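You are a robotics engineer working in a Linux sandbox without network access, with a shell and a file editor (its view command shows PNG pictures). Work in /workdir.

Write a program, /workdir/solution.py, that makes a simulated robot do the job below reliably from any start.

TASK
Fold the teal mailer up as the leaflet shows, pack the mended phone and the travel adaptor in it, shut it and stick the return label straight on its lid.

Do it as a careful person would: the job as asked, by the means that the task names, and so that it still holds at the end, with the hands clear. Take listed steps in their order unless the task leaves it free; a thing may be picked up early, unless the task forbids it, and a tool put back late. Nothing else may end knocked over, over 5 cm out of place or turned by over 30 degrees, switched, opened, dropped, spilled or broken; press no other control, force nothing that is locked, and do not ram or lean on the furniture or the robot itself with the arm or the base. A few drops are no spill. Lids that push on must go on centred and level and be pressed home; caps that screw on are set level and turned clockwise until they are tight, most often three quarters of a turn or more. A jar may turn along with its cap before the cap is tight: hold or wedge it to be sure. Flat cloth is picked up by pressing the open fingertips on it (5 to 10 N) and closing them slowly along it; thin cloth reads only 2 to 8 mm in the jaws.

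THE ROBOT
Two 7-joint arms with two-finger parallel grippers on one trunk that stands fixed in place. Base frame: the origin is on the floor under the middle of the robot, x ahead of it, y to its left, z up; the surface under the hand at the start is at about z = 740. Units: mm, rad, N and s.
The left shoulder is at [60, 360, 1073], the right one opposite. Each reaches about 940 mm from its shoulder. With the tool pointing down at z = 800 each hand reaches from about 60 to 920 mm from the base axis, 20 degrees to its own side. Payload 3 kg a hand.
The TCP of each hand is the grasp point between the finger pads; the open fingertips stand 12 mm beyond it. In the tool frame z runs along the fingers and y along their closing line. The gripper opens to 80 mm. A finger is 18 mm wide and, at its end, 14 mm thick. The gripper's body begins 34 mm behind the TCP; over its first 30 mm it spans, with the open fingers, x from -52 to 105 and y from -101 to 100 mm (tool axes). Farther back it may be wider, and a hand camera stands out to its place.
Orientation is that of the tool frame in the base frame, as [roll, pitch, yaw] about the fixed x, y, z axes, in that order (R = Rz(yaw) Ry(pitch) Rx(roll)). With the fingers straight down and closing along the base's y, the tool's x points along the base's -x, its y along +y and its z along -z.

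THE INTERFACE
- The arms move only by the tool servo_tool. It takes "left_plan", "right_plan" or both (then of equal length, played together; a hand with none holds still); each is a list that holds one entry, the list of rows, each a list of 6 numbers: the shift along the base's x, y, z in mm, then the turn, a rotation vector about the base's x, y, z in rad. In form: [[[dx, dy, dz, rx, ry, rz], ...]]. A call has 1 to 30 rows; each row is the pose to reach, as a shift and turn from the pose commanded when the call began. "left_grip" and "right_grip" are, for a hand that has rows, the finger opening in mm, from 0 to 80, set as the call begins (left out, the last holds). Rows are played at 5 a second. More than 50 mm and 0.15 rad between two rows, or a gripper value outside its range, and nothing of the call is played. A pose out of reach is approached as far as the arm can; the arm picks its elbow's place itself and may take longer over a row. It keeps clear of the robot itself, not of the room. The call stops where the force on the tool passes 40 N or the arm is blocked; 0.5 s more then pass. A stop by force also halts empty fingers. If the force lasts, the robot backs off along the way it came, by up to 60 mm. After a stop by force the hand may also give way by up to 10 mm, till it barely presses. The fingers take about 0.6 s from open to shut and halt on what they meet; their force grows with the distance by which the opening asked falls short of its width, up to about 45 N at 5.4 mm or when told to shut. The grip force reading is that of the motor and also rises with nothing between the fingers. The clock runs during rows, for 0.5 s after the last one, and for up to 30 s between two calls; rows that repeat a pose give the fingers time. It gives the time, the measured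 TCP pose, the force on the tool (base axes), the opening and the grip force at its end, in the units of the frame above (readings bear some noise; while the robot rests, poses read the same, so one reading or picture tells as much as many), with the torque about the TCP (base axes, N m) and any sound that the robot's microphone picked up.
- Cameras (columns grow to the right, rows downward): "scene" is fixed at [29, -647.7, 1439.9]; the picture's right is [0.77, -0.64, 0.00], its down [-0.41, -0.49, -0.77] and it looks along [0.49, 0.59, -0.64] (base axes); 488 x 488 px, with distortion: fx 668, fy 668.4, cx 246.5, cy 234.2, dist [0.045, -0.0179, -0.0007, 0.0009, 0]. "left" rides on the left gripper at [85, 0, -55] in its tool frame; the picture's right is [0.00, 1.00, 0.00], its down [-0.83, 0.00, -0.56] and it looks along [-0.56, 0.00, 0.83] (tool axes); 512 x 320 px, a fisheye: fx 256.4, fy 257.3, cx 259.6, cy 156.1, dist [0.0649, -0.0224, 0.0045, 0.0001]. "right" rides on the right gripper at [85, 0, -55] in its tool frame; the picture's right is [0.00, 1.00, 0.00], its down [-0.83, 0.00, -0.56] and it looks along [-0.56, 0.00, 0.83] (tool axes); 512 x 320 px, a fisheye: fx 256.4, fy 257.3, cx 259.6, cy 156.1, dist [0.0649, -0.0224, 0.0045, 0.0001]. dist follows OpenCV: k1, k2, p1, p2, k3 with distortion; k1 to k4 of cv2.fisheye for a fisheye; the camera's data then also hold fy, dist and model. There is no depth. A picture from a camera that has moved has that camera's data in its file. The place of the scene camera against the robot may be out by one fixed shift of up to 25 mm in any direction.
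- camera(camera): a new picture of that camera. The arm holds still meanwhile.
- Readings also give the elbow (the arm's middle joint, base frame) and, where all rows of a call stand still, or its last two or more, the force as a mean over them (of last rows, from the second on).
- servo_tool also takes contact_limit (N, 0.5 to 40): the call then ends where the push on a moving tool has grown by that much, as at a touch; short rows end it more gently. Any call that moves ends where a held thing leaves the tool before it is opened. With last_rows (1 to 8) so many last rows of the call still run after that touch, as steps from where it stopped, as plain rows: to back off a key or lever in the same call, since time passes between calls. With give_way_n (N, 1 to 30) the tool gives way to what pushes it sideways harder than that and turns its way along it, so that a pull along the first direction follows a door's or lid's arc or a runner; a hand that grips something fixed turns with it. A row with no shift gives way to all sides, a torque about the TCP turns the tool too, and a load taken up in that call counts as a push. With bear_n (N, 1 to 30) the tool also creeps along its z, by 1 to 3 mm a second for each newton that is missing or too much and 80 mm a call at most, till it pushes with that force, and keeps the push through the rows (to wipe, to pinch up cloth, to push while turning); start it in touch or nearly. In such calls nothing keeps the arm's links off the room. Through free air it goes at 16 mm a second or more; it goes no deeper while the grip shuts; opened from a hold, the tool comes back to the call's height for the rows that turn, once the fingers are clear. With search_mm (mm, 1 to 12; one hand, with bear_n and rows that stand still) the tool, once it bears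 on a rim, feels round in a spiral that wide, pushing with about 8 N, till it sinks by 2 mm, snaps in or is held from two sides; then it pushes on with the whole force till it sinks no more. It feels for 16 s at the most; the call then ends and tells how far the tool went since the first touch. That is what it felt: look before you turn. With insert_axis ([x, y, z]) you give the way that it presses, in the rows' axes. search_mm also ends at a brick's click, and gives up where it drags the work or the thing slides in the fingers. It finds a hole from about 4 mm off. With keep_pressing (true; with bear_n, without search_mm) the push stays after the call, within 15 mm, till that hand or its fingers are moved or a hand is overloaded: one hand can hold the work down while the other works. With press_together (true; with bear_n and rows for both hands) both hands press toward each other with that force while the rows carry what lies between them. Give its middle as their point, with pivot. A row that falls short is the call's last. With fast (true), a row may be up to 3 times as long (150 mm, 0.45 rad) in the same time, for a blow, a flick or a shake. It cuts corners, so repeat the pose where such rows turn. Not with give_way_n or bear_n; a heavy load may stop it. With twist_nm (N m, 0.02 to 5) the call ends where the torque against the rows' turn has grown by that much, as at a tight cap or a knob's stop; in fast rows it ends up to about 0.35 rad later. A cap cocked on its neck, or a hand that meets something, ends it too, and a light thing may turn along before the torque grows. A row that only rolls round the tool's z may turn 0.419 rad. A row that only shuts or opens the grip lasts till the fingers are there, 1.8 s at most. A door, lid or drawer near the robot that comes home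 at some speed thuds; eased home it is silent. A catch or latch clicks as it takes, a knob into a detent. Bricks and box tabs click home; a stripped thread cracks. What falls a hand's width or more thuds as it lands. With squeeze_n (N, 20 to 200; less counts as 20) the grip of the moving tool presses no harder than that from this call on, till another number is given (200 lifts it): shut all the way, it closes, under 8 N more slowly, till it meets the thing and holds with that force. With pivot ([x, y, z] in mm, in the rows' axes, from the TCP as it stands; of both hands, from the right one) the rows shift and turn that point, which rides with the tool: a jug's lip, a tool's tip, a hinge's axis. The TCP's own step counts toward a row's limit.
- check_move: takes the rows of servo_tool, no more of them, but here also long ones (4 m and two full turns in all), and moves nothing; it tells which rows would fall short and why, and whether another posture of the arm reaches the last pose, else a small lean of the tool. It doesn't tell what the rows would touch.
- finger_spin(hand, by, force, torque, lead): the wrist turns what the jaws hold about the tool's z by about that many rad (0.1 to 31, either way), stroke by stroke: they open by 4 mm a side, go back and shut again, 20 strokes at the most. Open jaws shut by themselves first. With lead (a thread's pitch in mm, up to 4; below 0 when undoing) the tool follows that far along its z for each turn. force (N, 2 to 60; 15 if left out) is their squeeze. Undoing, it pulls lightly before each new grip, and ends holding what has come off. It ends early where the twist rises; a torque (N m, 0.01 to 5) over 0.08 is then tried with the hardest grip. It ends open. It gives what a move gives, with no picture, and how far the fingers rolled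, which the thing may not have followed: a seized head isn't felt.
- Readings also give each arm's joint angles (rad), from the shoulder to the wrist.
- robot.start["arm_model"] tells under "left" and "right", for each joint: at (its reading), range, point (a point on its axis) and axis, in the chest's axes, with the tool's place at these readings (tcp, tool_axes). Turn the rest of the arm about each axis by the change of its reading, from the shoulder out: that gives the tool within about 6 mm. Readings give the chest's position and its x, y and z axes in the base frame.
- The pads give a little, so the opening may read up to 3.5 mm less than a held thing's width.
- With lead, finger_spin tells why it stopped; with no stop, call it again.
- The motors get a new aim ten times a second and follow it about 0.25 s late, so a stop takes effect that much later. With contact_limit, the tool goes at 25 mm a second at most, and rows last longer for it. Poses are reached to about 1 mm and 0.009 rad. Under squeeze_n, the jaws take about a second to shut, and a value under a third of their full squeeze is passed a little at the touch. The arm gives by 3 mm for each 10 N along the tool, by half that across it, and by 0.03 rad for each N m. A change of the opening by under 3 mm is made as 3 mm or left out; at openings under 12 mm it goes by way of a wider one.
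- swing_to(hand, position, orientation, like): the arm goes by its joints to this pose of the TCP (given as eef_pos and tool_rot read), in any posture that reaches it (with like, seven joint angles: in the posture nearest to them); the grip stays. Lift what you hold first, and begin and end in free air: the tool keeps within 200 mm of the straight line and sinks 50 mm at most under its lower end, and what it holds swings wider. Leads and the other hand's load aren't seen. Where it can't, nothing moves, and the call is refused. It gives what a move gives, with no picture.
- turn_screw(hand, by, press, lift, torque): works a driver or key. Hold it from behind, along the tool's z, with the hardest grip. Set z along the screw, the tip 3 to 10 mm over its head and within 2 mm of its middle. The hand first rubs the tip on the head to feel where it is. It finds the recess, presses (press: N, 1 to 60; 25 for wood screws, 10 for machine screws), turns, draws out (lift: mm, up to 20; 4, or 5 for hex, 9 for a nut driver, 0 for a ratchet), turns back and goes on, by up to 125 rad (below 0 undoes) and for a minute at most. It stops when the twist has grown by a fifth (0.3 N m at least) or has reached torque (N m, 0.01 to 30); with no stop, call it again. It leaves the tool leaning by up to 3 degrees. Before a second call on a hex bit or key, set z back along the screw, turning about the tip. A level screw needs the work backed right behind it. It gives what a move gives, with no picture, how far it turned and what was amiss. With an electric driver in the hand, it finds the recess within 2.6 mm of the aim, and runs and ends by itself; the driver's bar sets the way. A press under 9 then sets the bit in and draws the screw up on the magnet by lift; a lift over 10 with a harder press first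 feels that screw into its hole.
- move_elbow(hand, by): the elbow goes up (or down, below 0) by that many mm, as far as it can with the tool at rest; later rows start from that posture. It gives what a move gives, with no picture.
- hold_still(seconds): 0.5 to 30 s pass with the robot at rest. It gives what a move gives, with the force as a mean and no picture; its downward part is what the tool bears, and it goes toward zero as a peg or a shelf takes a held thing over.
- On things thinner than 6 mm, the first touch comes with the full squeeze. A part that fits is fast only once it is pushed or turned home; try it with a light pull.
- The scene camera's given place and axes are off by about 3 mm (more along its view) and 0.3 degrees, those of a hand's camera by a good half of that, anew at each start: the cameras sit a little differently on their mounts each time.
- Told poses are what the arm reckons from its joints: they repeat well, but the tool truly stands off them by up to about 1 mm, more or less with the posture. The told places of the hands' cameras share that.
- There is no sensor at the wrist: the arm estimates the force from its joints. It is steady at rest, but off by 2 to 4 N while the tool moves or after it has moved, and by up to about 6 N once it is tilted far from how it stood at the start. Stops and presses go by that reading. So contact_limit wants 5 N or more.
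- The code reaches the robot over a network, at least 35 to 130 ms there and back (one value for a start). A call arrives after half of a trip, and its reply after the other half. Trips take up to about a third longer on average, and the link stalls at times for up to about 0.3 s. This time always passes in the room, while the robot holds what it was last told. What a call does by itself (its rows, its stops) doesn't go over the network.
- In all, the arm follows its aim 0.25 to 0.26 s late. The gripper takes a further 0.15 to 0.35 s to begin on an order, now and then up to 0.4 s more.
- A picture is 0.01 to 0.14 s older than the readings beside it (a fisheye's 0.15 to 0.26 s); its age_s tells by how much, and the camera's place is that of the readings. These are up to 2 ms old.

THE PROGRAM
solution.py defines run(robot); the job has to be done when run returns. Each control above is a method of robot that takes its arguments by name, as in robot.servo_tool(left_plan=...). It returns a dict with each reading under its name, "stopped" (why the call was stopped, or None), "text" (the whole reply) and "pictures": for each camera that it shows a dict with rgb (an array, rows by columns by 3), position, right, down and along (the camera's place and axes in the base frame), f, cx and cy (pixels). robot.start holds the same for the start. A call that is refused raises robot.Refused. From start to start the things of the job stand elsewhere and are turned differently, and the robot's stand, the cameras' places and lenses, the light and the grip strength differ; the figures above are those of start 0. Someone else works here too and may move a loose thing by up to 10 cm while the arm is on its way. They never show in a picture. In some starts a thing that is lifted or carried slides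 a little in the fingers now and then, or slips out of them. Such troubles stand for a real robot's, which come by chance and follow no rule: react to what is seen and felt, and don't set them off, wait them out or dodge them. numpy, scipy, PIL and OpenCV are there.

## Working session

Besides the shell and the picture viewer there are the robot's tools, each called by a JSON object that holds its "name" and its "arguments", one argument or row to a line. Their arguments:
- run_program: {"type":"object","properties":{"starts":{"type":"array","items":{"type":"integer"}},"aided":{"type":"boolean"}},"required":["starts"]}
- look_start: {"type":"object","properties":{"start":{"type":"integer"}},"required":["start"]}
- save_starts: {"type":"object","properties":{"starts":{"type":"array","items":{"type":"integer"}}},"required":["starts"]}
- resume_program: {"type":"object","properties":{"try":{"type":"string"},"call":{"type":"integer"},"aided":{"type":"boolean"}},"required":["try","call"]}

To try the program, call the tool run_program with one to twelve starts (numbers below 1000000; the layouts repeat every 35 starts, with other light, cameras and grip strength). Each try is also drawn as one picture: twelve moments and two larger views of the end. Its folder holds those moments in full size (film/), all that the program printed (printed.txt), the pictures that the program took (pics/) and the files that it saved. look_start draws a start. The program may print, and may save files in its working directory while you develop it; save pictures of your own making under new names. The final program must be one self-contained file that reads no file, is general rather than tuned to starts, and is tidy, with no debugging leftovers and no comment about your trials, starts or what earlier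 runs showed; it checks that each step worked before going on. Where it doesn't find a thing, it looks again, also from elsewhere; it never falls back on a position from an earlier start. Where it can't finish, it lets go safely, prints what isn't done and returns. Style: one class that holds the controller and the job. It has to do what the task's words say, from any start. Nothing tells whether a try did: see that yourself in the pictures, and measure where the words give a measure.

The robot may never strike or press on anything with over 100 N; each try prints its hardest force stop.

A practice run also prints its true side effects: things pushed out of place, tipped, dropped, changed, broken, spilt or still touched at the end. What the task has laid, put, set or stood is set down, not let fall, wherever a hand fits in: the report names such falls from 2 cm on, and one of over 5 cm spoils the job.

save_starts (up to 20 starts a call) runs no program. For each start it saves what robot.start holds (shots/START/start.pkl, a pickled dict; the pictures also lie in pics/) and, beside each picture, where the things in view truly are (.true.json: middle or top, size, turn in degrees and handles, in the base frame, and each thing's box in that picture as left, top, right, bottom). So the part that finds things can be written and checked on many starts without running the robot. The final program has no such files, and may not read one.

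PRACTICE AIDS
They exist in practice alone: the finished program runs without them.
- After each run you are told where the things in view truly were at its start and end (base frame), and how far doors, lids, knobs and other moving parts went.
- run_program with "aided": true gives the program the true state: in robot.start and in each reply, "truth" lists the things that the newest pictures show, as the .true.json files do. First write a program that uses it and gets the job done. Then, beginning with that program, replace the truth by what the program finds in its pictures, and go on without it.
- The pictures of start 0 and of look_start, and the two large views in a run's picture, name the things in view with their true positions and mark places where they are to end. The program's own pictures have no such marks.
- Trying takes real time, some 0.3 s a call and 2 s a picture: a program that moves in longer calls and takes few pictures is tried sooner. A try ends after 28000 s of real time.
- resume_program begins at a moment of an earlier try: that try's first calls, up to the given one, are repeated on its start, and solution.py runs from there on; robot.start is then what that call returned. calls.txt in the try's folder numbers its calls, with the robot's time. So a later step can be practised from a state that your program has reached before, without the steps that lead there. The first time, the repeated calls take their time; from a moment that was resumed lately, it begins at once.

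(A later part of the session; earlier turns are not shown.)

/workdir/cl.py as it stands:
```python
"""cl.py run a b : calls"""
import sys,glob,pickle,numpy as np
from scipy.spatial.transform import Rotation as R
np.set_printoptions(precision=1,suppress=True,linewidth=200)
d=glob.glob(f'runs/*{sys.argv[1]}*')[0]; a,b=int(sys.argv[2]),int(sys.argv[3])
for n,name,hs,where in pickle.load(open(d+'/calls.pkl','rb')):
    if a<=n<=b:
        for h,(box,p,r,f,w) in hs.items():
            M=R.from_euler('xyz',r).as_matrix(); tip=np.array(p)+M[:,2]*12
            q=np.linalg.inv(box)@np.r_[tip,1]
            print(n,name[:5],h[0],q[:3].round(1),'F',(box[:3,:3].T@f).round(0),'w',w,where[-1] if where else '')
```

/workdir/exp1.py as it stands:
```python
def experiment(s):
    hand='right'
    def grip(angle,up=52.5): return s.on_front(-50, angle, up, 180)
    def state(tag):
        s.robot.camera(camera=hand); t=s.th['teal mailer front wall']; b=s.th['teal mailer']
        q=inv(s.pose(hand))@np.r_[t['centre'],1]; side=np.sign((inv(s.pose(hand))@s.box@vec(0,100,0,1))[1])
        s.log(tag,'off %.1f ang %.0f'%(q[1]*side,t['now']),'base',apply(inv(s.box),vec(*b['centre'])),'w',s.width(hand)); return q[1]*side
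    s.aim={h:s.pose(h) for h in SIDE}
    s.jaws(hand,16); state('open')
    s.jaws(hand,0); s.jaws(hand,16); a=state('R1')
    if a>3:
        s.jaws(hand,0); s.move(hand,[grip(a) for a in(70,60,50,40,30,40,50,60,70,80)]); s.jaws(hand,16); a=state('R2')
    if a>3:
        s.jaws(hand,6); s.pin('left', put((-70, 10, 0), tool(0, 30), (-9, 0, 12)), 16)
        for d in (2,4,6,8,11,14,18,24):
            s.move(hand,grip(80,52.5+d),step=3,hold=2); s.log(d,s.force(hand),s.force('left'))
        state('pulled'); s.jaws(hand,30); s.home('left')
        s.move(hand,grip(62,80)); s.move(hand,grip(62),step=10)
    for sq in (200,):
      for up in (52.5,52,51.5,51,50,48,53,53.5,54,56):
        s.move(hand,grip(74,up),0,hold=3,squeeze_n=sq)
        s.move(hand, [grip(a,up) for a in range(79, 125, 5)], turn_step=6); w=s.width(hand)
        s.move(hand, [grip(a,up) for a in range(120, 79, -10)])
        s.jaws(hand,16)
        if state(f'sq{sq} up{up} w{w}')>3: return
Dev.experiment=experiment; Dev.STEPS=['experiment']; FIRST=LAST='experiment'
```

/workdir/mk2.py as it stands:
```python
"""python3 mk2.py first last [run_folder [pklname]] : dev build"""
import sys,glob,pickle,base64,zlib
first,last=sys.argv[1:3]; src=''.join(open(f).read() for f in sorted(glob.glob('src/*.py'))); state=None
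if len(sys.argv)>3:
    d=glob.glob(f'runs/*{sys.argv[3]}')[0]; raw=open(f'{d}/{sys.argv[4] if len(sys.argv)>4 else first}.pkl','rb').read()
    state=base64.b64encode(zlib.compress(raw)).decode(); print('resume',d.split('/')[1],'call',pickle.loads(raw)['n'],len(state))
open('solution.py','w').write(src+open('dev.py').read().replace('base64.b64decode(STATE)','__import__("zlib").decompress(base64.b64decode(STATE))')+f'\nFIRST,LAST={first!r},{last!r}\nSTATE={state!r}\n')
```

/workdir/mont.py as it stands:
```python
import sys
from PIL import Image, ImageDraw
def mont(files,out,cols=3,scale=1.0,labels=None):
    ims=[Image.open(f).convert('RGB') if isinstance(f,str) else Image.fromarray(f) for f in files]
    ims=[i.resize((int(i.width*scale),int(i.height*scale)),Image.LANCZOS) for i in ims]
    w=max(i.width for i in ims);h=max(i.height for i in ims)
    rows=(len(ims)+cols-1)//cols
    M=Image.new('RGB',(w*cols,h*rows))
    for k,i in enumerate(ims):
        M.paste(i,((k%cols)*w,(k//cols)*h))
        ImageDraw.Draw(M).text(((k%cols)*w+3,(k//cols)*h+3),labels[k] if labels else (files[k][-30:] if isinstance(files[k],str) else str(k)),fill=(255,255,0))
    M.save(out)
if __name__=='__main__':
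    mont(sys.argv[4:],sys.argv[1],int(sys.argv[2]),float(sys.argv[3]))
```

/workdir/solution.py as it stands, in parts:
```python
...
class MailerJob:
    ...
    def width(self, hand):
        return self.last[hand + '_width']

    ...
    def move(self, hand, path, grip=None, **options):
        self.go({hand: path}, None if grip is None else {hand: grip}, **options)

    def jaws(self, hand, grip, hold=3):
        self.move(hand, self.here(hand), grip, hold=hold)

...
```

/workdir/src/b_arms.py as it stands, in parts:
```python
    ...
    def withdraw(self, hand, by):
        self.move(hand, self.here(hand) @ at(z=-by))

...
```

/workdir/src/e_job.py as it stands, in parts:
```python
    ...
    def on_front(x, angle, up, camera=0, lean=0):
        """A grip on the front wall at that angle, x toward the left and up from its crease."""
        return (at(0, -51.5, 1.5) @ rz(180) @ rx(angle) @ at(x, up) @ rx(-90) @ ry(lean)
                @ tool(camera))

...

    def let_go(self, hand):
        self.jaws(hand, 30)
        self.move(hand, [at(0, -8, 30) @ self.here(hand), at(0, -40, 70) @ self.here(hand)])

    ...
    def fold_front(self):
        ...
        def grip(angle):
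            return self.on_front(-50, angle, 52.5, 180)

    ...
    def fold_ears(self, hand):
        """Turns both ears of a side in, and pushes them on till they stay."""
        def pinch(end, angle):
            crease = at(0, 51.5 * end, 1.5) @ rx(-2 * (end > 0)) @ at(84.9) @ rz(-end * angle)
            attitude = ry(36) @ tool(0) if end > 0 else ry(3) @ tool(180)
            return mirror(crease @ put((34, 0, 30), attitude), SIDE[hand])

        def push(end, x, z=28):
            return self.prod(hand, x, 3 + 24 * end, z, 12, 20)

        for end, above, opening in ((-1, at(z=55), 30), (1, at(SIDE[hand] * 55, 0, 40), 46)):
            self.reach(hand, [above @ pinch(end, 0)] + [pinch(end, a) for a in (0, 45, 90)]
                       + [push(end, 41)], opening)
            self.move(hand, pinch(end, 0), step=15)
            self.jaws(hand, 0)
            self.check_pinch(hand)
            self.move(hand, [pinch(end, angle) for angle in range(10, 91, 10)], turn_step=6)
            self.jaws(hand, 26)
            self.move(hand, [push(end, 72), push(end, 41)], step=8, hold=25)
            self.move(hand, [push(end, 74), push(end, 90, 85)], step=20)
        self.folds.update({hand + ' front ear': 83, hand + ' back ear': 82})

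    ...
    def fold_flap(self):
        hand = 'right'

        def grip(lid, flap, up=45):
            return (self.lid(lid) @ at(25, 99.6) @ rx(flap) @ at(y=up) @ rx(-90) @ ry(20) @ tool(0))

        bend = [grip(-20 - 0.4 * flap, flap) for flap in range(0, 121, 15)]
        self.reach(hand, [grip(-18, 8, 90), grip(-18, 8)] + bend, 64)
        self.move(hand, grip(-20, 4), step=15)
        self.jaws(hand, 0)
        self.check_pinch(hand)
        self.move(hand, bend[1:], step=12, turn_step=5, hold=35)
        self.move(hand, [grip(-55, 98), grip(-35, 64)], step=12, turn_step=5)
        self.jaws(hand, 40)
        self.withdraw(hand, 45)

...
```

{"name": "resume_program", "arguments": {
  "try": "096_start33",
  "call": 69,
  "aided": true
}}

```text
start 33: the program ran to its end; ended at 122 s after 10 calls; force stops 0; side effects: ret box front is still touched; picture: runs/100_start33/film.png
truly, at the start (base frame, mm): teal mailer middle [545.0, 33.0, 741.0], turned -99.0 degrees; mended phone middle [655.0, 378.0, 748.0], turned 86.0 degrees; teal mailer inside top [549.0, 32.0, 743.0], turned -99.0 degrees; travel adaptor middle [496.0, 517.0, 751.0], turned 148.0 degrees; return label middle [546.0, -275.0, 815.0], turned -81.0 degrees; label feeder middle [596.0, -267.0, 777.0], turned -81.0 degrees; teal mailer right lid wing middle [692.0, -92.0, 741.0], turned to 0.0 degrees (shut 90.0, open 0.0); teal mailer right back ear middle [609.0, -86.0, 741.0], turned to 0.0 degrees (shut 90.0, open 0.0); teal mailer right wall top middle [521.0, -120.0, 741.0], turned to -0.0 degrees (shut 90.0, open 0.0); teal mailer right outer wall middle [526.0, -86.0, 741.0], turned to -0.0 degrees (shut 90.0, open 0.0); teal mailer right inner wall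 middle [516.0, -154.0, 741.0], turned to -0.0 degrees (shut 90.0, open 0.0); teal mailer lid middle [707.0, 7.0, 741.0], turned to -0.0 degrees (shut 90.0, open 0.0); teal mailer left inner wall middle [574.0, 219.0, 741.0], turned to -0.0 degrees (shut 90.0, open 0.0); teal mailer back wall middle [627.0, 20.0, 741.0], turned to -0.0 degrees (shut 90.0, open 0.0); teal mailer left wall top middle [569.0, 186.0, 741.0], turned to -0.0 degrees (shut 90.0, open 0.0); teal mailer tuck flap middle [784.0, -5.0, 741.0], turned to -0.0 degrees (shut 90.0, open 0.0)
truly, at the end (base frame, mm): teal mailer middle [486.0, 80.0, 743.0], turned -90.0 degrees; mended phone middle [766.0, 518.0, 748.0], turned 90.0 degrees; teal mailer inside top [490.0, 80.0, 744.0], turned -90.0 degrees; travel adaptor middle [496.0, 517.0, 751.0], turned 148.0 degrees; teal mailer front wall middle [430.0, 79.0, 774.0], turned to 80.4 degrees (shut 90.0, open 0.0); teal mailer right front ear middle [431.0, -28.0, 772.0], turned to 1.1 degrees (shut 90.0, open 0.0); teal mailer right outer wall middle [487.0, -40.0, 742.0], turned to 0.3 degrees (shut 90.0, open 0.0); teal mailer right wall top middle [487.0, -75.0, 742.0], turned to 0.0 degrees (shut 90.0, open 0.0); teal mailer left front ear middle [429.0, 187.0, 774.0], turned to -1.4 degrees (shut 90.0, open 0.0); teal mailer right inner wall middle [487.0, -109.0, 742.0], turned to 0.0 degrees (shut 90.0, open 0.0); teal mailer back wall middle [569.0, 81.0, 742.0], turned to 0.4 degrees (shut 90.0, open 0.0); teal mailer right back ear middle [568.0, -27.0, 742.0], turned to 0.8 degrees (shut 90.0, open 0.0); teal mailer left outer wall middle [485.0, 200.0, 744.0], turned to 0.1 degrees (shut 90.0, open 0.0); teal mailer left wall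 top middle [485.0, 235.0, 744.0], turned to -0.0 degrees (shut 90.0, open 0.0); teal mailer left back ear middle [567.0, 188.0, 743.0], turned to 1.1 degrees (shut 90.0, open 0.0); teal mailer lid middle [651.0, 81.0, 742.0], turned to 0.1 degrees (shut 90.0, open 0.0)
truly, parts that move: teal mailer right lid wing turns from 90 (shut) to 0 (open) degrees: 0 at the start, 0 to 0 on the way, 0 at the end; teal mailer right back ear turns from 90 (shut) to 0 (open) degrees: 0 at the start, 0 to 0.8 on the way, 0.8 at the end; teal mailer right wall top turns from 90 (shut) to 0 (open) degrees: -0 at the start, -0 to -0 on the way, 0 at the end; teal mailer right outer wall turns from 90 (shut) to 0 (open) degrees: -0 at the start, -0 to 0.8 on the way, 0.3 at the end; teal mailer right inner wall turns from 90 (shut) to 0 (open) degrees: -0 at the start, -0 to -0 on the way, 0 at the end; teal mailer lid turns from 90 (shut) to 0 (open) degrees: -0 at the start, -0 to 0.1 on the way, 0.1 at the end; teal mailer left inner wall turns from 90 (shut) to 0 (open) degrees: -0 at the start, -0 to -0 on the way, -0 at the end; teal mailer back wall turns from 90 (shut) to 0 (open) degrees: -0 at the start, -0 to 0.5 on the way, 0.4 at the end
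DONE
```

```bash
cd /workdir && cat runs/100*/log.txt | cut -c1-200
```

```text
[55] == experiment 108 0
[57] open off 6.8 ang 80 base [-0.1  6.7  3. ] w 16.3
[60] R1 off -1.4 ang 68 base [0.9 4.7 4. ] w 15.6
[65] sq200 up52.5 w2.5 off 7.0 ang 80 base [-0.1  5.7  3. ] w 16.5
```

```bash
cd /workdir && python3 - <<'E'
s=open('exp1.py').read()
a=s.index("    s.jaws(hand,16); state('open')"); b=s.index("Dev.experiment")
s=s[:a]+'''    s.jaws(hand,16); s.jaws(hand,0); s.jaws(hand,16)
    for sq,up in [(200,u) for u in (52.5,52,51,50,48,46,53,54,56)]+[(30,52.5),(20,52.5),(30,51),(20,51),(200,52.5)]:
        s.move(hand,grip(74,up),0,hold=6,squeeze_n=sq)
        s.move(hand, [grip(a,up) for a in range(79, 125, 5)], turn_step=6); w=s.width(hand)
        s.move(hand, [grip(a,up) for a in range(120, 79, -10)])
        s.jaws(hand,16)
        for k in range(3):
            if state(f'sq{sq} up{up} w{w}' if k==0 else '   again')<3: break
            s.jaws(hand,0,6); s.jaws(hand,16)
'''+s[b:]
open('exp1.py','w').write(s)
E
python3 mk2.py fold_front fold_front 096_start33 && cat exp1.py >> solution.py && python3 -c "import solution"
```

```text
resume 096_start33 call 55 207448
```

{"name": "resume_program", "arguments": {
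  "try": "096_start33",
  "call": 69,
  "aided": true
}}

```text
start 33: the program ran to its end; ended at 234 s after 73 calls; force stops 0; side effects: ret box front is still touched; picture: runs/101_start33/film.png
truly, at the start (base frame, mm): teal mailer middle [545.0, 33.0, 741.0], turned -99.0 degrees; mended phone middle [655.0, 378.0, 748.0], turned 86.0 degrees; teal mailer inside top [549.0, 32.0, 743.0], turned -99.0 degrees; travel adaptor middle [496.0, 517.0, 751.0], turned 148.0 degrees; return label middle [546.0, -275.0, 815.0], turned -81.0 degrees; label feeder middle [596.0, -267.0, 777.0], turned -81.0 degrees; teal mailer right lid wing middle [692.0, -92.0, 741.0], turned to 0.0 degrees (shut 90.0, open 0.0); teal mailer right back ear middle [609.0, -86.0, 741.0], turned to 0.0 degrees (shut 90.0, open 0.0); teal mailer right wall top middle [521.0, -120.0, 741.0], turned to -0.0 degrees (shut 90.0, open 0.0); teal mailer right outer wall middle [526.0, -86.0, 741.0], turned to -0.0 degrees (shut 90.0, open 0.0); teal mailer right inner wall middle [516.0, -154.0, 741.0], turned to -0.0 degrees (shut 90.0, open 0.0); teal mailer lid middle [707.0, 7.0, 741.0], turned to -0.0 degrees (shut 90.0, open 0.0); teal mailer left inner wall middle [574.0, 219.0, 741.0], turned to -0.0 degrees (shut 90.0, open 0.0); teal mailer back wall middle [627.0, 20.0, 741.0], turned to -0.0 degrees (shut 90.0, open 0.0); teal mailer left wall top middle [569.0, 186.0, 741.0], turned to -0.0 degrees (shut 90.0, open 0.0); teal mailer tuck flap middle [784.0, -5.0, 741.0], turned to -0.0 degrees (shut 90.0, open 0.0)
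truly, at the end (base frame, mm): teal mailer middle [480.0, 76.0, 742.0], turned -89.0 degrees; mended phone middle [766.0, 518.0, 748.0], turned 90.0 degrees; teal mailer inside top [484.0, 76.0, 743.0], turned -89.0 degrees; travel adaptor middle [496.0, 517.0, 751.0], turned 148.0 degrees; teal mailer front wall middle [420.0, 75.0, 771.0], turned to 73.8 degrees (shut 90.0, open 0.0); teal mailer right front ear middle [423.0, -32.0, 770.0], turned to 1.0 degrees (shut 90.0, open 0.0); teal mailer right outer wall middle [482.0, -44.0, 742.0], turned to 0.1 degrees (shut 90.0, open 0.0); teal mailer right wall top middle [483.0, -79.0, 742.0], turned to 0.0 degrees (shut 90.0, open 0.0); teal mailer left front ear middle [418.0, 183.0, 770.0], turned to -1.3 degrees (shut 90.0, open 0.0); teal mailer back wall middle [564.0, 78.0, 742.0], turned to -0.0 degrees (shut 90.0, open 0.0); teal mailer right back ear middle [564.0, -30.0, 742.0], turned to 0.8 degrees (shut 90.0, open 0.0); teal mailer right inner wall middle [483.0, -112.0, 742.0], turned to 0.0 degrees (shut 90.0, open 0.0); teal mailer left outer wall middle [479.0, 196.0, 742.0], turned to 0.1 degrees (shut 90.0, open 0.0); teal mailer left back ear middle [560.0, 185.0, 742.0], turned to 1.0 degrees (shut 90.0, open 0.0); teal mailer left wall top middle [478.0, 231.0, 742.0], turned to -0.0 degrees (shut 90.0, open 0.0); teal mailer lid middle [645.0, 79.0, 742.0], turned to 0.0 degrees (shut 90.0, open 0.0)
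truly, parts that move: teal mailer right lid wing turns from 90 (shut) to 0 (open) degrees: 0 at the start, 0 to 0 on the way, 0 at the end; teal mailer right back ear turns from 90 (shut) to 0 (open) degrees: 0 at the start, 0 to 0.8 on the way, 0.8 at the end; teal mailer right wall top turns from 90 (shut) to 0 (open) degrees: -0 at the start, -0 to -0 on the way, 0 at the end; teal mailer right outer wall turns from 90 (shut) to 0 (open) degrees: -0 at the start, -0 to 0.8 on the way, 0.1 at the end; teal mailer right inner wall turns from 90 (shut) to 0 (open) degrees: -0 at the start, -0 to -0 on the way, 0 at the end; teal mailer lid turns from 90 (shut) to 0 (open) degrees: -0 at the start, -0 to 0.1 on the way, 0 at the end; teal mailer left inner wall turns from 90 (shut) to 0 (open) degrees: -0 at the start, -0 to -0 on the way, -0 at the end; teal mailer back wall turns from 90 (shut) to 0 (open) degrees: -0 at the start, -0 to 0.5 on the way, -0 at the end
DONE
```

```bash
cd /workdir && cat runs/101*/log.txt | cut -c1-200
```

```text
[55] == experiment 108 0
[63] sq200 up52.5 w2.9 off -1.5 ang 70 base [-0.1  3.7  2. ] w 15.8
[68] sq200 up52 w2.9 off -2.4 ang 72 base [0.8 2.7 2. ] w 15.8
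[73] sq200 up51 w2.9 off -2.8 ang 73 base [0.8 0.7 2. ] w 15.8
[78] sq200 up50 w2.9 off -3.8 ang 73 base [1.8 0.7 2. ] w 15.8
[83] sq200 up48 w2.9 off -3.7 ang 72 base [1.8 0.7 2. ] w 15.8
[88] sq200 up46 w2.9 off -3.3 ang 73 base [1.8 0.7 2. ] w 15.8
[93] sq200 up53 w2.9 off -2.9 ang 73 base [1.8 0.7 2. ] w 15.8
[98] sq200 up54 w2.9 off -3.0 ang 73 base [2.8 0.7 2. ] w 16.0
[103] sq200 up56 w2.9 off -2.7 ang 74 base [2.8 0.7 2. ] w 15.8
[108] sq30 up52.5 w2.9 off -3.5 ang 74 base [2.8 0.7 2. ] w 15.8
[113] sq20 up52.5 w2.9 off -3.4 ang 74 base [2.8 0.7 2. ] w 16.0
[118] sq30 up51 w2.9 off -3.4 ang 73 base [ 3.8 -0.4  2. ] w 15.8
[123] sq20 up51 w2.9 off -3.4 ang 73 base [3.8 0.6 2. ] w 16.0
[128] sq200 up52.5 w2.9 off -3.9 ang 74 base [ 3.8 -0.4  2. ] w 16.0
```

```bash
cd /workdir && python3 - <<'E'
import re
p='src/e_job.py'; s=open(p).read()
def rep(a,b,n=1):
    global s
    assert s.count(a)==n,(a,s.count(a)); s=s.replace(a,b)
rep('''    def let_go(self, hand):
        self.jaws(hand, 30)
''','''    def release(self, hand, opening):
        """Opens from a hard pinch. Card can cling to a pad then; a second pinch frees it."""
        for grip in (14, 0, opening):
            self.jaws(hand, grip)

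    def let_go(self, hand):
        self.release(hand, 30)
''')
rep("on_front(-50, angle, 52.5, 180)","on_front(-50, angle, 47, 180)")
rep('''        self.jaws(hand, 30)
        self.withdraw(hand, 60)''','''        self.release(hand, 30)
        self.withdraw(hand, 60)''')
rep('''            self.jaws(hand, 26)
''','''            self.release(hand, 26)
''')
rep('''        self.jaws(hand, 40)
        self.withdraw(hand, 45)''','''        self.release(hand, 40)
        self.withdraw(hand, 45)''')
open(p,'w').write(s)
E
python3 mk2.py survey stick_label && python3 -c "import solution"
```

```text
(no output)
```

{"name": "run_program", "arguments": {
  "starts": [33,17,2],
  "aided": true
}}

```text
start 33: the program ran to its end; ended at 170 s after 101 calls; force stops 1, the hardest at 48 N; side effects: ret box front is still touched; picture: runs/102_start33/film.png
truly, at the start (base frame, mm): teal mailer middle [545.0, 33.0, 741.0], turned -99.0 degrees; mended phone middle [655.0, 378.0, 748.0], turned 86.0 degrees; teal mailer inside top [549.0, 32.0, 743.0], turned -99.0 degrees; travel adaptor middle [496.0, 517.0, 751.0], turned 148.0 degrees; return label middle [546.0, -275.0, 815.0], turned -81.0 degrees; label feeder middle [596.0, -267.0, 777.0], turned -81.0 degrees; teal mailer right lid wing middle [692.0, -92.0, 741.0], turned to 0.0 degrees (shut 90.0, open 0.0); teal mailer right back ear middle [609.0, -86.0, 741.0], turned to 0.0 degrees (shut 90.0, open 0.0); teal mailer right wall top middle [521.0, -120.0, 741.0], turned to -0.0 degrees (shut 90.0, open 0.0); teal mailer right outer wall middle [526.0, -86.0, 741.0], turned to -0.0 degrees (shut 90.0, open 0.0); teal mailer right inner wall middle [516.0, -154.0, 741.0],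 turned to -0.0 degrees (shut 90.0, open 0.0); teal mailer lid middle [707.0, 7.0, 741.0], turned to -0.0 degrees (shut 90.0, open 0.0); teal mailer left inner wall middle [574.0, 219.0, 741.0], turned to -0.0 degrees (shut 90.0, open 0.0); teal mailer back wall middle [627.0, 20.0, 741.0], turned to -0.0 degrees (shut 90.0, open 0.0); teal mailer left wall top middle [569.0, 186.0, 741.0], turned to -0.0 degrees (shut 90.0, open 0.0); teal mailer tuck flap middle [784.0, -5.0, 741.0], turned to -0.0 degrees (shut 90.0, open 0.0)
truly, at the end (base frame, mm): teal mailer middle [537.0, 81.0, 793.0], turned -90.0 degrees; mended phone middle [767.0, 518.0, 748.0], turned 90.0 degrees; teal mailer inside top [540.0, 81.0, 790.0], turned -90.0 degrees; travel adaptor middle [496.0, 517.0, 751.0], turned 148.0 degrees; return label middle [546.0, -275.0, 815.0], turned -81.0 degrees; teal mailer right front ear middle [531.0, -27.0, 871.0], turned to 1.2 degrees (shut 90.0, open 0.0); teal mailer front wall middle [531.0, 81.0, 873.0], turned to 28.1 degrees (shut 90.0, open 0.0); teal mailer right outer wall middle [538.0, -39.0, 793.0], turned to 0.9 degrees (shut 90.0, open 0.0); teal mailer right wall top middle [538.0, -74.0, 792.0], turned to 0.0 degrees (shut 90.0, open 0.0); teal mailer right inner wall middle [538.0, -108.0, 792.0], turned to 0.0 degrees (shut 90.0, open 0.0); teal mailer right back ear middle [581.0, -26.0, 742.0], turned to 0.3 degrees (shut 90.0, open 0.0); teal mailer back wall middle [582.0, 82.0, 743.0], turned to 74.1 degrees (shut 90.0, open 0.0); teal mailer left front ear middle [531.0, 188.0, 873.0], turned to 1.1 degrees (shut 90.0, open 0.0); teal mailer right lid wing middle [663.0, -19.0, 742.0], turned to 0.3 degrees (shut 90.0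, open 0.0); teal mailer left inner wall middle [538.0, 270.0, 794.0], turned to -0.0 degrees (shut 90.0, open 0.0); teal mailer lid middle [664.0, 81.0, 742.0], turned to 0.6 degrees (shut 90.0, open 0.0)
truly, parts that move: teal mailer right lid wing turns from 90 (shut) to 0 (open) degrees: 0 at the start, 0 to 0.3 on the way, 0.3 at the end; teal mailer right back ear turns from 90 (shut) to 0 (open) degrees: 0 at the start, -1.8 to 0.3 on the way, 0.3 at the end; teal mailer right wall top turns from 90 (shut) to 0 (open) degrees: -0 at the start, -0 to -0 on the way, 0 at the end; teal mailer right outer wall turns from 90 (shut) to 0 (open) degrees: -0 at the start, -1.6 to 0.9 on the way, 0.9 at the end; teal mailer right inner wall turns from 90 (shut) to 0 (open) degrees: -0 at the start, -0 to -0 on the way, 0 at the end; teal mailer lid turns from 90 (shut) to 0 (open) degrees: -0 at the start, -0 to 5.4 on the way, 0.6 at the end; teal mailer left inner wall turns from 90 (shut) to 0 (open) degrees: -0 at the start, -0 to -0 on the way, -0 at the end; teal mailer back wall turns from 90 (shut) to 0 (open) degrees: -0 at the start, -0.4 to 138.1 on the way, 74.1 at the end
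TROUBLE fold_back 98 stopped in row 6 (right hand): the force on the tool passed its limit at 48 N (the readings are from after the stop); the commanded pose is now the measured one ['fold_back:1101', 'move:271', 'go:267']

start 17: the program ran to its end; ended at 18 s after 19 calls; force stops 0; side effects: none; picture: runs/102_start17/film.png
truly, at the start (base frame, mm): teal mailer middle [639.0, 68.0, 741.0], turned -34.0 degrees; mended phone middle [595.0, 367.0, 748.0], turned 40.0 degrees; teal mailer inside top [641.0, 71.0, 743.0], turned -34.0 degrees; travel adaptor middle [694.0, 434.0, 751.0], turned -179.0 degrees; return label middle [475.0, -165.0, 815.0], turned -80.0 degrees; teal mailer right front ear middle [683.0, -59.0, 741.0], turned to -0.0 degrees (shut 90.0, open 0.0); label feeder middle [525.0, -155.0, 777.0], turned -80.0 degrees; teal mailer right wall top middle [768.0, -18.0, 741.0], turned to -0.0 degrees (shut 90.0, open 0.0); teal mailer right outer wall middle [739.0, 1.0, 741.0], turned to -0.0 degrees (shut 90.0, open 0.0); teal mailer right inner wall middle [796.0, -37.0, 741.0], turned to -0.0 degrees (shut 90.0, open 0.0); teal mailer front wall middle [593.0, -1.0, 741.0], turned to 0.0 degrees (shut 90.0, open 0.0); teal mailer right back ear middle [774.0, 76.0, 741.0], turned to 0.0 degrees (shut 90.0, open 0.0); teal mailer left lid wing middle [647.0, 260.0, 741.0], turned to 0.0 degrees (shut 90.0, open 0.0); teal mailer back wall middle [685.0, 137.0, 741.0], turned to -0.0 degrees (shut 90.0, open 0.0); teal mailer left front ear middle [504.0, 60.0, 741.0], turned to -0.0 degrees (shut 90.0, open 0.0); teal mailer left back ear middle [595.0, 196.0, 741.0], turned to 0.0 degrees (shut 90.0, open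 0.0)
truly, at the end (base frame, mm): teal mailer middle [639.0, 68.0, 741.0], turned -34.0 degrees; mended phone middle [595.0, 367.0, 748.0], turned 40.0 degrees; teal mailer inside top [641.0, 71.0, 743.0], turned -34.0 degrees; travel adaptor middle [694.0, 434.0, 751.0], turned -179.0 degrees; return label middle [475.0, -165.0, 815.0], turned -80.0 degrees; teal mailer back wall middle [685.0, 137.0, 741.0], turned to -0.0 degrees (shut 90.0, open 0.0); teal mailer left outer wall middle [539.0, 135.0, 741.0], turned to -0.0 degrees (shut 90.0, open 0.0); teal mailer front wall middle [593.0, -1.0, 741.0], turned to 0.0 degrees (shut 90.0, open 0.0); teal mailer left back ear middle [595.0, 196.0, 741.0], turned to 0.0 degrees (shut 90.0, open 0.0); teal mailer left front ear middle [504.0, 60.0, 741.0], turned to -0.0 degrees (shut 90.0, open 0.0); teal mailer left wall top middle [510.0, 154.0, 741.0], turned to -0.0 degrees (shut 90.0, open 0.0); teal mailer right outer wall middle [739.0, 1.0, 741.0], turned to -0.0 degrees (shut 90.0, open 0.0); teal mailer right back ear middle [774.0, 76.0, 741.0], turned to 0.0 degrees (shut 90.0, open 0.0); teal mailer left inner wall middle [482.0, 173.0, 741.0], turned to -0.0 degrees (shut 90.0, open 0.0); teal mailer lid middle [730.0, 205.0, 741.0], turned to -0.0 degrees (shut 90.0, open 0.0); teal mailer right front ear middle [683.0, -59.0, 741.0], turned to -0.0 degrees (shut 90.0, open 0.0)
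truly, parts that move: teal mailer right front ear turns from 90 (shut) to 0 (open) degrees: -0 at the start, -0 to -0 on the way, -0 at the end; teal mailer right wall top turns from 90 (shut) to 0 (open) degrees: -0 at the start, -0 to -0 on the way, -0 at the end; teal mailer right outer wall turns from 90 (shut) to 0 (open) degrees: -0 at the start, -0 to -0 on the way, -0 at the end; teal mailer right inner wall turns from 90 (shut) to 0 (open) degrees: -0 at the start, -0 to -0 on the way, -0 at the end; teal mailer front wall turns from 90 (shut) to 0 (open) degrees: 0 at the start, 0 to 0 on the way, 0 at the end; teal mailer right back ear turns from 90 (shut) to 0 (open) degrees: 0 at the start, 0 to 0 on the way, 0 at the end; teal mailer left lid wing turns from 90 (shut) to 0 (open) degrees: 0 at the start, 0 to 0 on the way, 0 at the end; teal mailer back wall turns from 90 (shut) to 0 (open) degrees: -0 at the start, -0 to -0 on the way, -0 at the end
TROUBLE survey 16 a pose is out of reach ['survey:666', 'look_down:637', 'go:267']

start 2: the program ran to its end; ended at 427 s after 237 calls; force stops 1, the hardest at 43 N; side effects: ret box front is still touched; ret box left front ear is still touched; ret box left back ear is still touched; ret box right inner is still touched; picture: runs/102_start2/film.png
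truly, at the start (base frame, mm): teal mailer middle [641.0, 75.0, 741.0], turned 173.0 degrees; mended phone middle [602.0, 456.0, 748.0], turned 102.0 degrees; teal mailer inside top [641.0, 71.0, 743.0], turned 173.0 degrees; travel adaptor middle [751.0, 308.0, 751.0], turned -15.0 degrees; return label middle [608.0, -263.0, 815.0], turned -122.0 degrees; teal mailer tuck flap middle [612.0, -166.0, 741.0], turned to -0.0 degrees (shut 90.0, open 0.0); label feeder middle [651.0, -290.0, 777.0], turned -122.0 degrees; teal mailer lid middle [622.0, -89.0, 741.0], turned to -0.0 degrees (shut 90.0, open 0.0); teal mailer right lid wing middle [522.0, -76.0, 741.0], turned to 0.0 degrees (shut 90.0, open 0.0); teal mailer left lid wing middle [721.0, -100.0, 741.0], turned to 0.0 degrees (shut 90.0, open 0.0); teal mailer back wall middle [631.0, -8.0, 741.0], turned to -0.0 degrees (shut 90.0, open 0.0); teal mailer right back ear middle [525.0, 7.0, 741.0], turned to 0.0 degrees (shut 90.0, open 0.0); teal mailer left back ear middle [738.0, -19.0, 741.0], turned to 0.0 degrees (shut 90.0, open 0.0); teal mailer right front ear middle [544.0, 169.0, 741.0], turned to -0.0 degrees (shut 90.0, open 0.0); teal mailer right outer wall middle [522.0, 89.0, 741.0], turned to -0.0 degrees (shut 90.0, open 0.0); teal mailer front wall middle [651.0, 157.0, 741.0], turned to 0.0 degrees (shut 90.0, open 0.0)
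truly, at the end (base frame, mm): teal mailer middle [533.0, 196.0, 741.0], turned -90.0 degrees; mended phone middle [701.0, 486.0, 748.0], turned 0.0 degrees; teal mailer inside top [537.0, 196.0, 743.0], turned -90.0 degrees; travel adaptor middle [808.0, 526.0, 751.0], turned 0.0 degrees; return label middle [608.0, -263.0, 815.0], turned -122.0 degrees; teal mailer left front ear middle [503.0, 283.0, 772.0], turned to 83.8 degrees (shut 90.0, open 0.0); teal mailer right inner wall middle [533.0, 104.0, 804.0], turned to 71.8 degrees (shut 90.0, open 0.0); teal mailer right front ear middle [504.0, 109.0, 772.0], turned to 85.9 degrees (shut 90.0, open 0.0); teal mailer right wall top middle [533.0, 73.0, 797.0], turned to 46.0 degrees (shut 90.0, open 0.0); teal mailer right outer wall middle [533.0, 90.0, 768.0], turned to 56.1 degrees (shut 90.0, open 0.0); teal mailer right back ear middle [561.0, 110.0, 771.0], turned to 88.1 degrees (shut 90.0, open 0.0); teal mailer left back ear middle [561.0, 285.0, 771.0], turned to 79.8 degrees (shut 90.0, open 0.0); teal mailer left outer wall middle [533.0, 316.0, 742.0], turned to 0.0 degrees (shut 90.0, open 0.0); teal mailer right lid wing middle [583.0, 96.0, 854.0], turned to -4.2 degrees (shut 90.0, open 0.0); teal mailer left wall top middle [533.0, 351.0, 742.0], turned to 0.0 degrees (shut 90.0, open 0.0); teal mailer front wall middle [481.0, 196.0, 773.0], turned to 88.8 degrees (shut 90.0, open 0.0)
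truly, parts that move: teal mailer tuck flap turns from 90 (shut) to 0 (open) degrees: -0 at the start, -0 to 0.1 on the way, 0.1 at the end; teal mailer lid turns from 90 (shut) to 0 (open) degrees: -0 at the start, -1.3 to 4.7 on the way, -1.3 at the end; teal mailer right lid wing turns from 90 (shut) to 0 (open) degrees: 0 at the start, -16.1 to 0.2 on the way, -4.2 at the end; teal mailer left lid wing turns from 90 (shut) to 0 (open) degrees: 0 at the start, -16.9 to 2.9 on the way, -4.3 at the end; teal mailer back wall turns from 90 (shut) to 0 (open) degrees: -0 at the start, -0.1 to 137.7 on the way, 92.7 at the end; teal mailer right back ear turns from 90 (shut) to 0 (open) degrees: 0 at the start, -1.2 to 141.1 on the way, 88.1 at the end; teal mailer left back ear turns from 90 (shut) to 0 (open) degrees: 0 at the start, 0 to 142.5 on the way, 79.8 at the end; teal mailer right front ear turns from 90 (shut) to 0 (open) degrees: -0 at the start, -0.2 to 136.4 on the way, 85.9 at the end
TROUBLE roll_right 234 stopped in row 5 (right hand): the force on the tool passed its limit at 43 N (the readings are from after the stop); the commanded pose is now the measured one ['roll_right:1211', 'roll_side:1196', 'move:271']
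```

```bash
cd /workdir && cut -c1-200 runs/102_start2/log.txt; tail -8 runs/102_start33/log.txt | cut -c1-200; tail -3 runs/102_start17/log.txt | cut -c1-250; python3 cl.py 102_start33 86 98;  python3 cl.py 102_start2 222 234
```

```text
[0] == survey 0 0
[3] blank 0.98 (1.5 2.9 0.2) (array([639.1,  72.3]), 173)
[18] calibrated 0.96 (0.3 1.8 0.0) [-0.5 -0.1  2.5] [ 1.3  0.3 -0.5]
[21] label 0.95 (1.0 0.0 -0.4) [ 605. -264.]
[21] phone 0.94 (-1.0 1.1 -0.2) [602. 456.]
[21] adaptor 0.96 (-1.2 -2.5 -0.9) [749. 306.]
[21] edge 397 end 592
[21] == clear_table 23 41
[25] adaptor 0.80 (-0.9 -1.9 -0.9) [749.2 305.9]
[27] adaptor 0.73 (-1.1 -2.3 -0.5) [749.6 306.4]
[35] adaptor 0.77 (-2.3 -0.5 3.2) [806. 525.]
[40] phone 1.00 (-1.0 1.3 -0.2) [601.1 454.8]
[42] phone 0.73 (-1.2 1.6 -0.1) [600.9 454.7]
[50] phone 1.00 (-0.5 -0.0 -0.1) [701. 486.]
[50] == bring_blank 71 90
[56] blank 0.98 (0.1 2.8 -0.1) (array([640.6,  72.2]), 173)
[60] measure True 0.91 (0.1 2.8 -0.1) -> (0.4 0.8 -0.0)
[70] blank 0.97 (2.0 0.5 0.3) (array([510.5, 186.5]), -150)
[74] measure True 0.92 (2.0 0.5 0.3) -> (0.2 1.6 0.7)
[84] blank 0.92 (0.4 -2.6 -0.5) (array([472.4,  80.6]), -91)
[84] == fold_front 115 147
[108] measure True 0.96 (-2.1 -0.7 0.5) -> (1.3 -0.3 0.4) front=62/62
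[108] == fold_back 156 217
[130] measure True 0.97 (2.0 -1.0 0.0) -> (0.8 -0.5 0.1) back=68/68 lid=-2/-0
[130] == left_ears 205 319
[162] == right_ears 280 528
[167] measure True 0.97 (1.5 -1.0 0.0) -> (1.8 0.3 0.0) left wing=1/-5
[190] == raise_right 344 688
[202] measure True 0.89 (1.8 0.3 0.0) -> (1.1 -0.3 0.3) left wing=1/-5
[202] == clamp_left 370 752
[214] measure True 0.91 (1.1 0.7 0.3) -> (1.1 -1.4 0.1) left wing=-0/-5
[227] measure True 0.82 (0.1 -2.4 0.1) -> (2.8 -1.0 -0.1) back=92/93
[227] == roll_right 412 855
[234] # ['stopped in row 5 (right hand): the force on the tool passed its limit at 43 N (the readings are from after the stop); the commanded pose is now the measured one']
[35] == bring_blank 52 67
[41] blank 0.99 (1.2 -0.0 0.0) (array([544.8,  31.8]), -99)
[45] measure True 0.93 (1.2 -0.0 0.0) -> (0.5 0.5 0.1)
[55] blank 0.99 (1.0 -0.3 -0.5) (array([478.7,  79. ]), -89)
[55] == fold_front 78 97
[79] measure True 0.98 (-1.4 -1.2 -0.5) -> (0.2 -0.5 -0.4) front=62/62
[79] == fold_back 122 172
[98] # ['stopped in row 6 (right hand): the force on the tool passed its limit at 48 N (the readings are from after the stop); the commanded pose is now the measured one']
[0] == survey 0 0
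[3] blank 0.96 (-1.2 -0.3 0.3) (array([637.9,  68.4]), -34)
[16] # ['right hand out of reach, approached as far as the arm can: row 9 (row 9: the arm is stretched; short by 3.0 mm and 0.14 rad)']
86 servo l [-36.6 196.   11.6] F [ 1. -2.  2.] w 0.0 reach:371
87 servo l [-36.7 195.9   7. ] F [-3. -5. 13.] w 0.0 pin:998
88 servo l [-36.7 196.    6.5] F [-3. -7. 19.] w 0.0 pin:1000
89 servo r [ 60.7 101.7 133.9] F [-0. -1. 13.] w 2.9 fold_back:1090
90 servo l [-36.8 196.   18.4] F [-1. -1.  2.] w 0.0 fold_back:1091
91 servo l [-176.7  225.3  118.6] F [-0. -0. -1.] w 0.0 fold_back:1092
92 servo l [-177.1  225.8  198.5] F [ 2. -0.  2.] w 0.0 rise:284
93 swing l [-260.1  109.9  227.9] F [-0. -1.  0.] w 0.0 reach:362
94 servo l [-260.1  109.7  228. ] F [-1. -0. -0.] w 0.0 reach:371
95 servo r [ 60.5 184.1  92.3] F [-0. -3.  7.] w 2.9 fold_back:1094
97 servo r [ 60.4  30.6 137.4] F [0. 0. 1.] w 2.9 fold_back:1097
98 servo r [ 59.   77.1 137.5] F [-1.  0.  1.] w 2.9 fold_back:1101
222 servo r [ 34.1 -51.4  35.8] F [-1. -0.  0.] w 30.0 release:1023
223 servo r [ 34.3 -90.1 106.1] F [-1.  2. -1.] w 30.0 let_go:1027
224 servo r [ 34.1 -90.5 199.4] F [-0. -1. -0.] w 30.0 rise:284
225 swing r [151.7  19.6 203.5] F [-1. -0. -0.] w 30.0 reach:362
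226 servo r [152.3  20.4 203. ] F [-1.  0. -0.] w 30.0 reach:371
228 swing r [224.5  -9.9 200.2] F [-1. -0. -0.] w 30.0 reach:362
229 servo r [225.1 -10.   44.6] F [-1. -2.  2.] w 0.0 reach:371
230 servo r [106.5 -10.2 100.6] F [1. 1. 0.] w 0.0 roll_side:1190
231 servo r [72.3 -9.8 79.1] F [ 2. -0.  7.] w 0.0 roll_side:1192
232 servo r [71.5 -9.8 72.8] F [-1. -1. 14.] w 0.0 roll_side:1193
233 servo r [73.8 -9.7 66.3] F [3. 1. 5.] w 60.9 roll_side:1195
234 servo r [73.2 -8.  62.3] F [1. 1. 1.] w 60.6 roll_side:1196
```

```bash
cd /workdir && sed -n '87,106p' job.py | cut -c1-260; python3 mont.py /tmp/m.png 3 1 $(ls runs/102_start2/pics/*png | tail -4) $(ls runs/102_start33/pics/*png | tail -3 | grep -v left)
```

```text
    def roll(s,h='right'):
        s.side=SIDE[h]; P=lambda x,z,out=0:s.prod(x,-10,z,4,out)
        s.reach(h,[P(225,45,35),P(131,98),P(73,64),P(85,22)],0); s.move(h,[P(195,55,35),P(165,80,28),P(135,97,14),P(106,100)],step=15); s.A('upright')
        s.move(h,[P(92,98),P(78,92),P(73,76)],step=8); s.A('over'); s.move(h,P(73,66),step=4); s.A(66)
    def loose(s,h,T,w=None,**kw):
        for k in range(3):
            try: return s.move(h,T,w,**kw)
            except Halt as e:
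                if 'held thing' not in str(e): raise
    def latch(s,h='right'):
        N=lambda x,z:s.prod(x,-10,z)
        s.move(h,N(73,64),60,step=2,hold=3); s.A('open'); s.move(h,N(73,28),step=6); s.A('down')
        for w,x in((36,78),(20,82),(0,85)): s.loose(h,N(x,28),w,step=2,hold=4); s.A(w); s.fine()
    def seat(s,h='right'):
        N=lambda x,z,o=0:s.prod(x,-10,z,0,o)
        s.loose(h,N(85,28),14,hold=4); s.loose(h,N(84.5,20),step=2); s.A('touch'); s.fine(); s.loose(h,N(85,20),10,hold=5); s.A('w10'); s.fine()
        for z in(17,14,11):
            s.loose(h,N(85,z),step=1.5); click='click' in s.last['text']; s.A(z); s.fine()
        s.loose(h,N(85,22),30,hold=3); s.A('open'); s.fine(); s.up(h,70); s.A('up',h); s.fine()
    def unvee(s):
```

View /tmp/m.png

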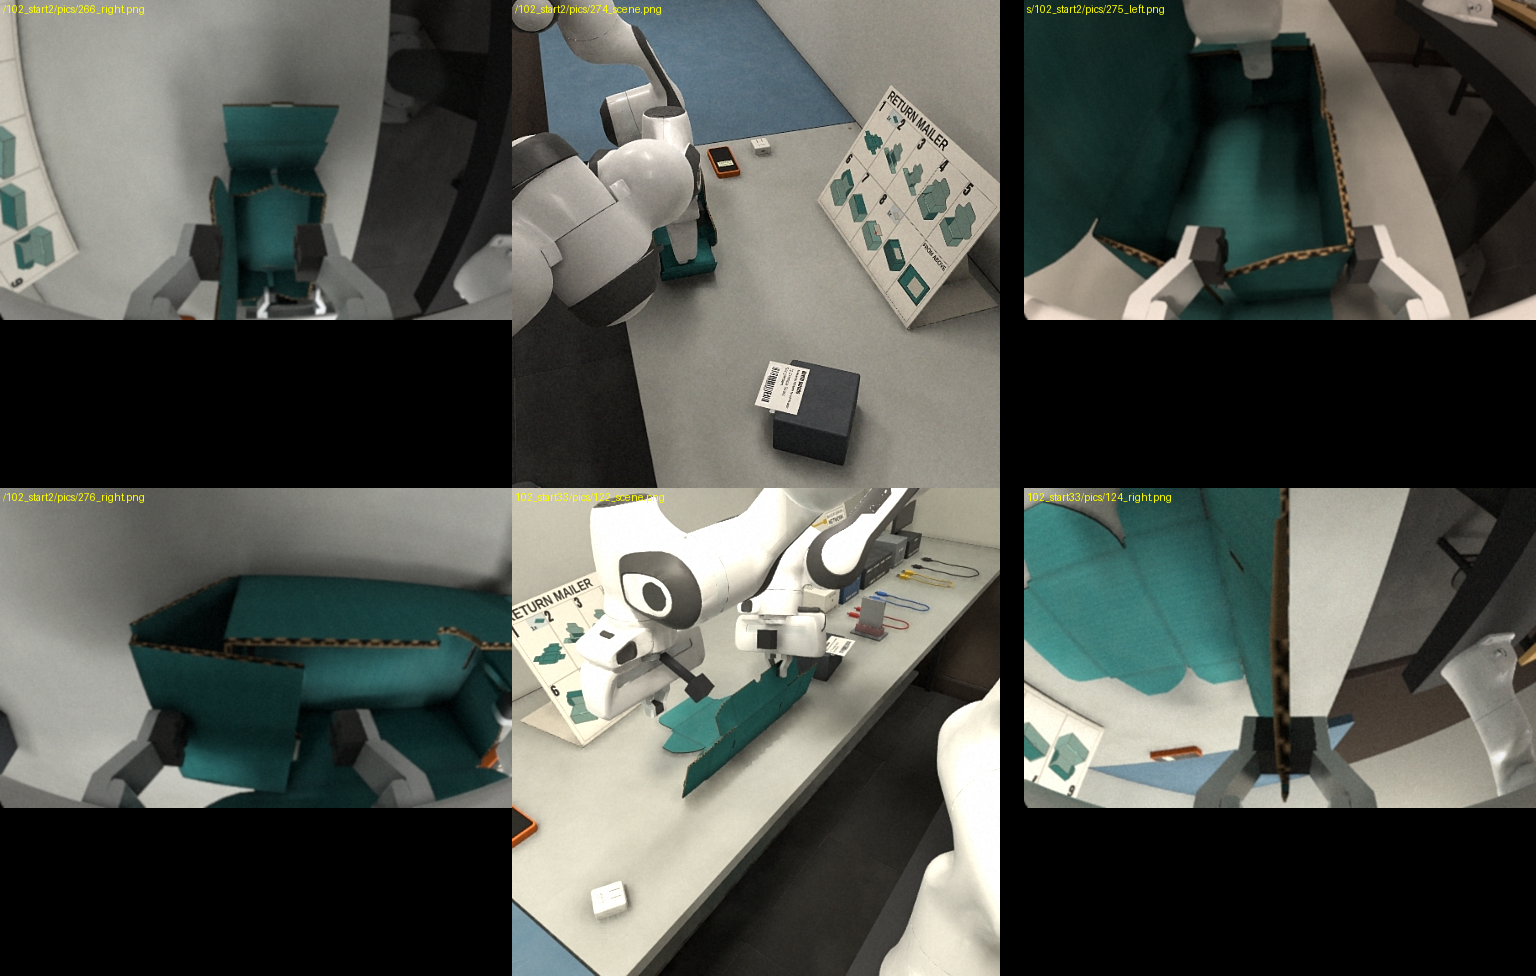

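```bash
cd /workdir && grep -H -E "\] (upright|over|66|open|down|36|20|0|touch|w10|17|14|11) " runs/06[0-7]*/printed.txt | sed 's/runs.//; s/_start33.printed.txt//; s/ *l[fb]e=[0-9]*//g; s/ *[lr]W=[-0-9]*//g; s/yaw.*//' | cut -c1-130 | tail -48
```

```text
060:[201] open lF21w46 rF2w30 B=81 F=90 rbe=89 rfe=89 rI=100 rO=89 rT=64 | base [-0.  1.  2.] 
061:[194] w10 lF20w46 rF8w10 B=80 F=90 rbe=90 rfe=90 rI=110 rO=90 rT=69 | base [-0.  1.  1.] 
061:[200] 11 lF19w46 rF27w10 B=81 F=90 rbe=90 rfe=90 rI=105 rO=90 rT=74 | base [-0.  1.  1.] 
061:[202] open lF21w47 rF1w31 B=81 F=90 rbe=90 rfe=90 rI=106 rO=90 rT=73 | base [-0.  1.  2.] 
063:[163] over lF4w62 rF2w3 B=72 F=89 rbe=84 rfe=84 rO=44 | base [1. 0. 2.] 
063:[175] upright lF20w48 rF1w0 F=90 rbe=89 rfe=89 rI=4 rO=89 rT=5 | base [0. 0. 2.] 
063:[177] over lF20w48 rF4w0 F=90 rbe=89 rfe=89 rI=12 rO=88 rT=63 | base [0. 0. 1.] 
063:[179] 66 lF20w48 rF4w0 F=90 rbe=89 rfe=89 rI=8 rO=86 rT=86 | base [0. 0. 1.] 
063:[181] open lF20w47 rF2w60 F=90 rbe=89 rfe=88 rI=9 rO=78 rT=94 | base [0. 0. 1.] 
063:[183] down lF20w47 rF2w60 B=91 F=90 rbe=89 rfe=89 rI=62 rO=86 rT=75 | base [0. 0. 1.] 
063:[185] 36 lF20w47 rF4w36 B=91 F=90 rbe=89 rfe=89 rI=68 rO=88 rT=83 | base [0. 0. 1.] 
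063:[187] 20 lF19w47 rF4w20 B=91 F=90 rbe=89 rfe=89 rI=76 rO=89 rT=89 | base [ 1. -1.  2.] 
064:[193] touch lF20w47 rF5w14 F=90 rbe=90 rfe=90 rI=109 rO=90 rT=70 | base [1. 0. 1.] 
064:[195] w10 lF20w47 rF5w13 F=90 rbe=90 rfe=90 rI=98 rO=90 rT=81 | base [1. 0. 1.] 
064:[197] 17 lF20w47 rF10w11 F=90 rbe=90 rfe=90 rI=98 rO=90 rT=81 | base [1. 0. 1.] 
064:[199] 14 lF19w47 rF16w11 B=91 F=90 rbe=90 rfe=90 rI=93 rO=90 rT=86 | base [1. 0. 1.] 
064:[201] 11 lF19w47 rF22w12 B=91 F=90 rbe=90 rfe=90 rI=90 rO=90 rT=90 | base [1. 0. 1.] 
064:[203] open lF20w47 rF0w30 F=90 rbe=90 rfe=89 rI=90 rO=90 rT=90 | base [1. 0. 2.] 
064:[235] upright lF3w0 rF1w3 F=89 lI=5 lO=83 lT=15 rbe=89 rfe=89 rI=90 rO=90 rT=90 | base [0. 0. 2.] 
064:[237] over lF3w0 rF3w3 F=90 lI=12 lO=89 lT=63 rfe=89 rI=90 rO=90 rT=90 | base [0. 0. 2.] 
064:[239] 66 lF5w0 rF3w3 F=90 lI=7 lO=86 lT=88 rfe=89 rI=90 rO=90 rT=90 | base [0. 0. 2.] 
064:[241] open lF1w60 rF2w3 F=90 lI=8 lO=83 lT=92 rfe=89 rI=90 rO=90 rT=90 | base [ 0. -1.  2.] 
064:[243] down lF3w60 rF1w3 F=90 lI=38 lO=88 lT=97 rbe=89 rfe=89 rI=90 rO=90 rT=90 | base [ 0. -1.  2.] 
064:[245] 36 lF1w36 rF2w3 F=90 lI=51 lO=89 lT=98 rbe=89 rfe=89 rI=90 rO=90 rT=90 | base [-1. -1.  2.] 
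064:[247] 20 lF5w22 rF5w3 F=90 lI=68 lO=89 lT=94 rbe=89 rfe=89 rI=90 rO=90 rT=90 | base [-2. -1.  2.] 
064:[249] 0 lF4w9 rF2w3 F=90 lI=109 lO=90 lT=71 rbe=89 rfe=89 rI=90 rO=90 rT=90 | base [0. 0. 2.] 
064:[252] touch lF8w14 rF2w3 F=90 lI=109 lO=90 lT=70 rbe=89 rfe=89 rI=90 rO=90 rT=90 | base [0. 0. 2.] 
064:[254] w10 lF7w9 rF3w3 F=90 lI=109 lO=90 lT=71 rbe=89 rfe=89 rI=90 rO=90 rT=90 | base [1. 0. 2.] 
064:[256] 17 lF8w10 rF2w3 F=90 lI=97 lO=90 lT=83 rbe=89 rfe=89 rI=90 rO=90 rT=90 | base [0. 0. 2.] 
064:[258] open lF2w30 rF1w3 F=90 lI=96 lO=90 lT=83 rbe=89 rfe=89 rI=90 rO=90 rT=90 | base [ 0. -1.  2.] 
065:[268] open lF1w0 rF1w3 B=89 F=90 lI=93 lO=90 lT=87 L=-44 rfe=89 rI=90 rO=90 rT=90 | base [0. 0. 2.] 
066:[310] over lF2w56 rF3w3 F=90 lI=93 lO=90 lT=87 L=-26 rbe=90 rfe=89 rI=90 rO=90 rT=90 | base [1. 0. 2.] 
066:[333] over lF2w3 rF2w56 F=90 lI=93 lO=90 lT=87 L=-26 rbe=89 rT=90 | base [0. 1. 2.] 
```

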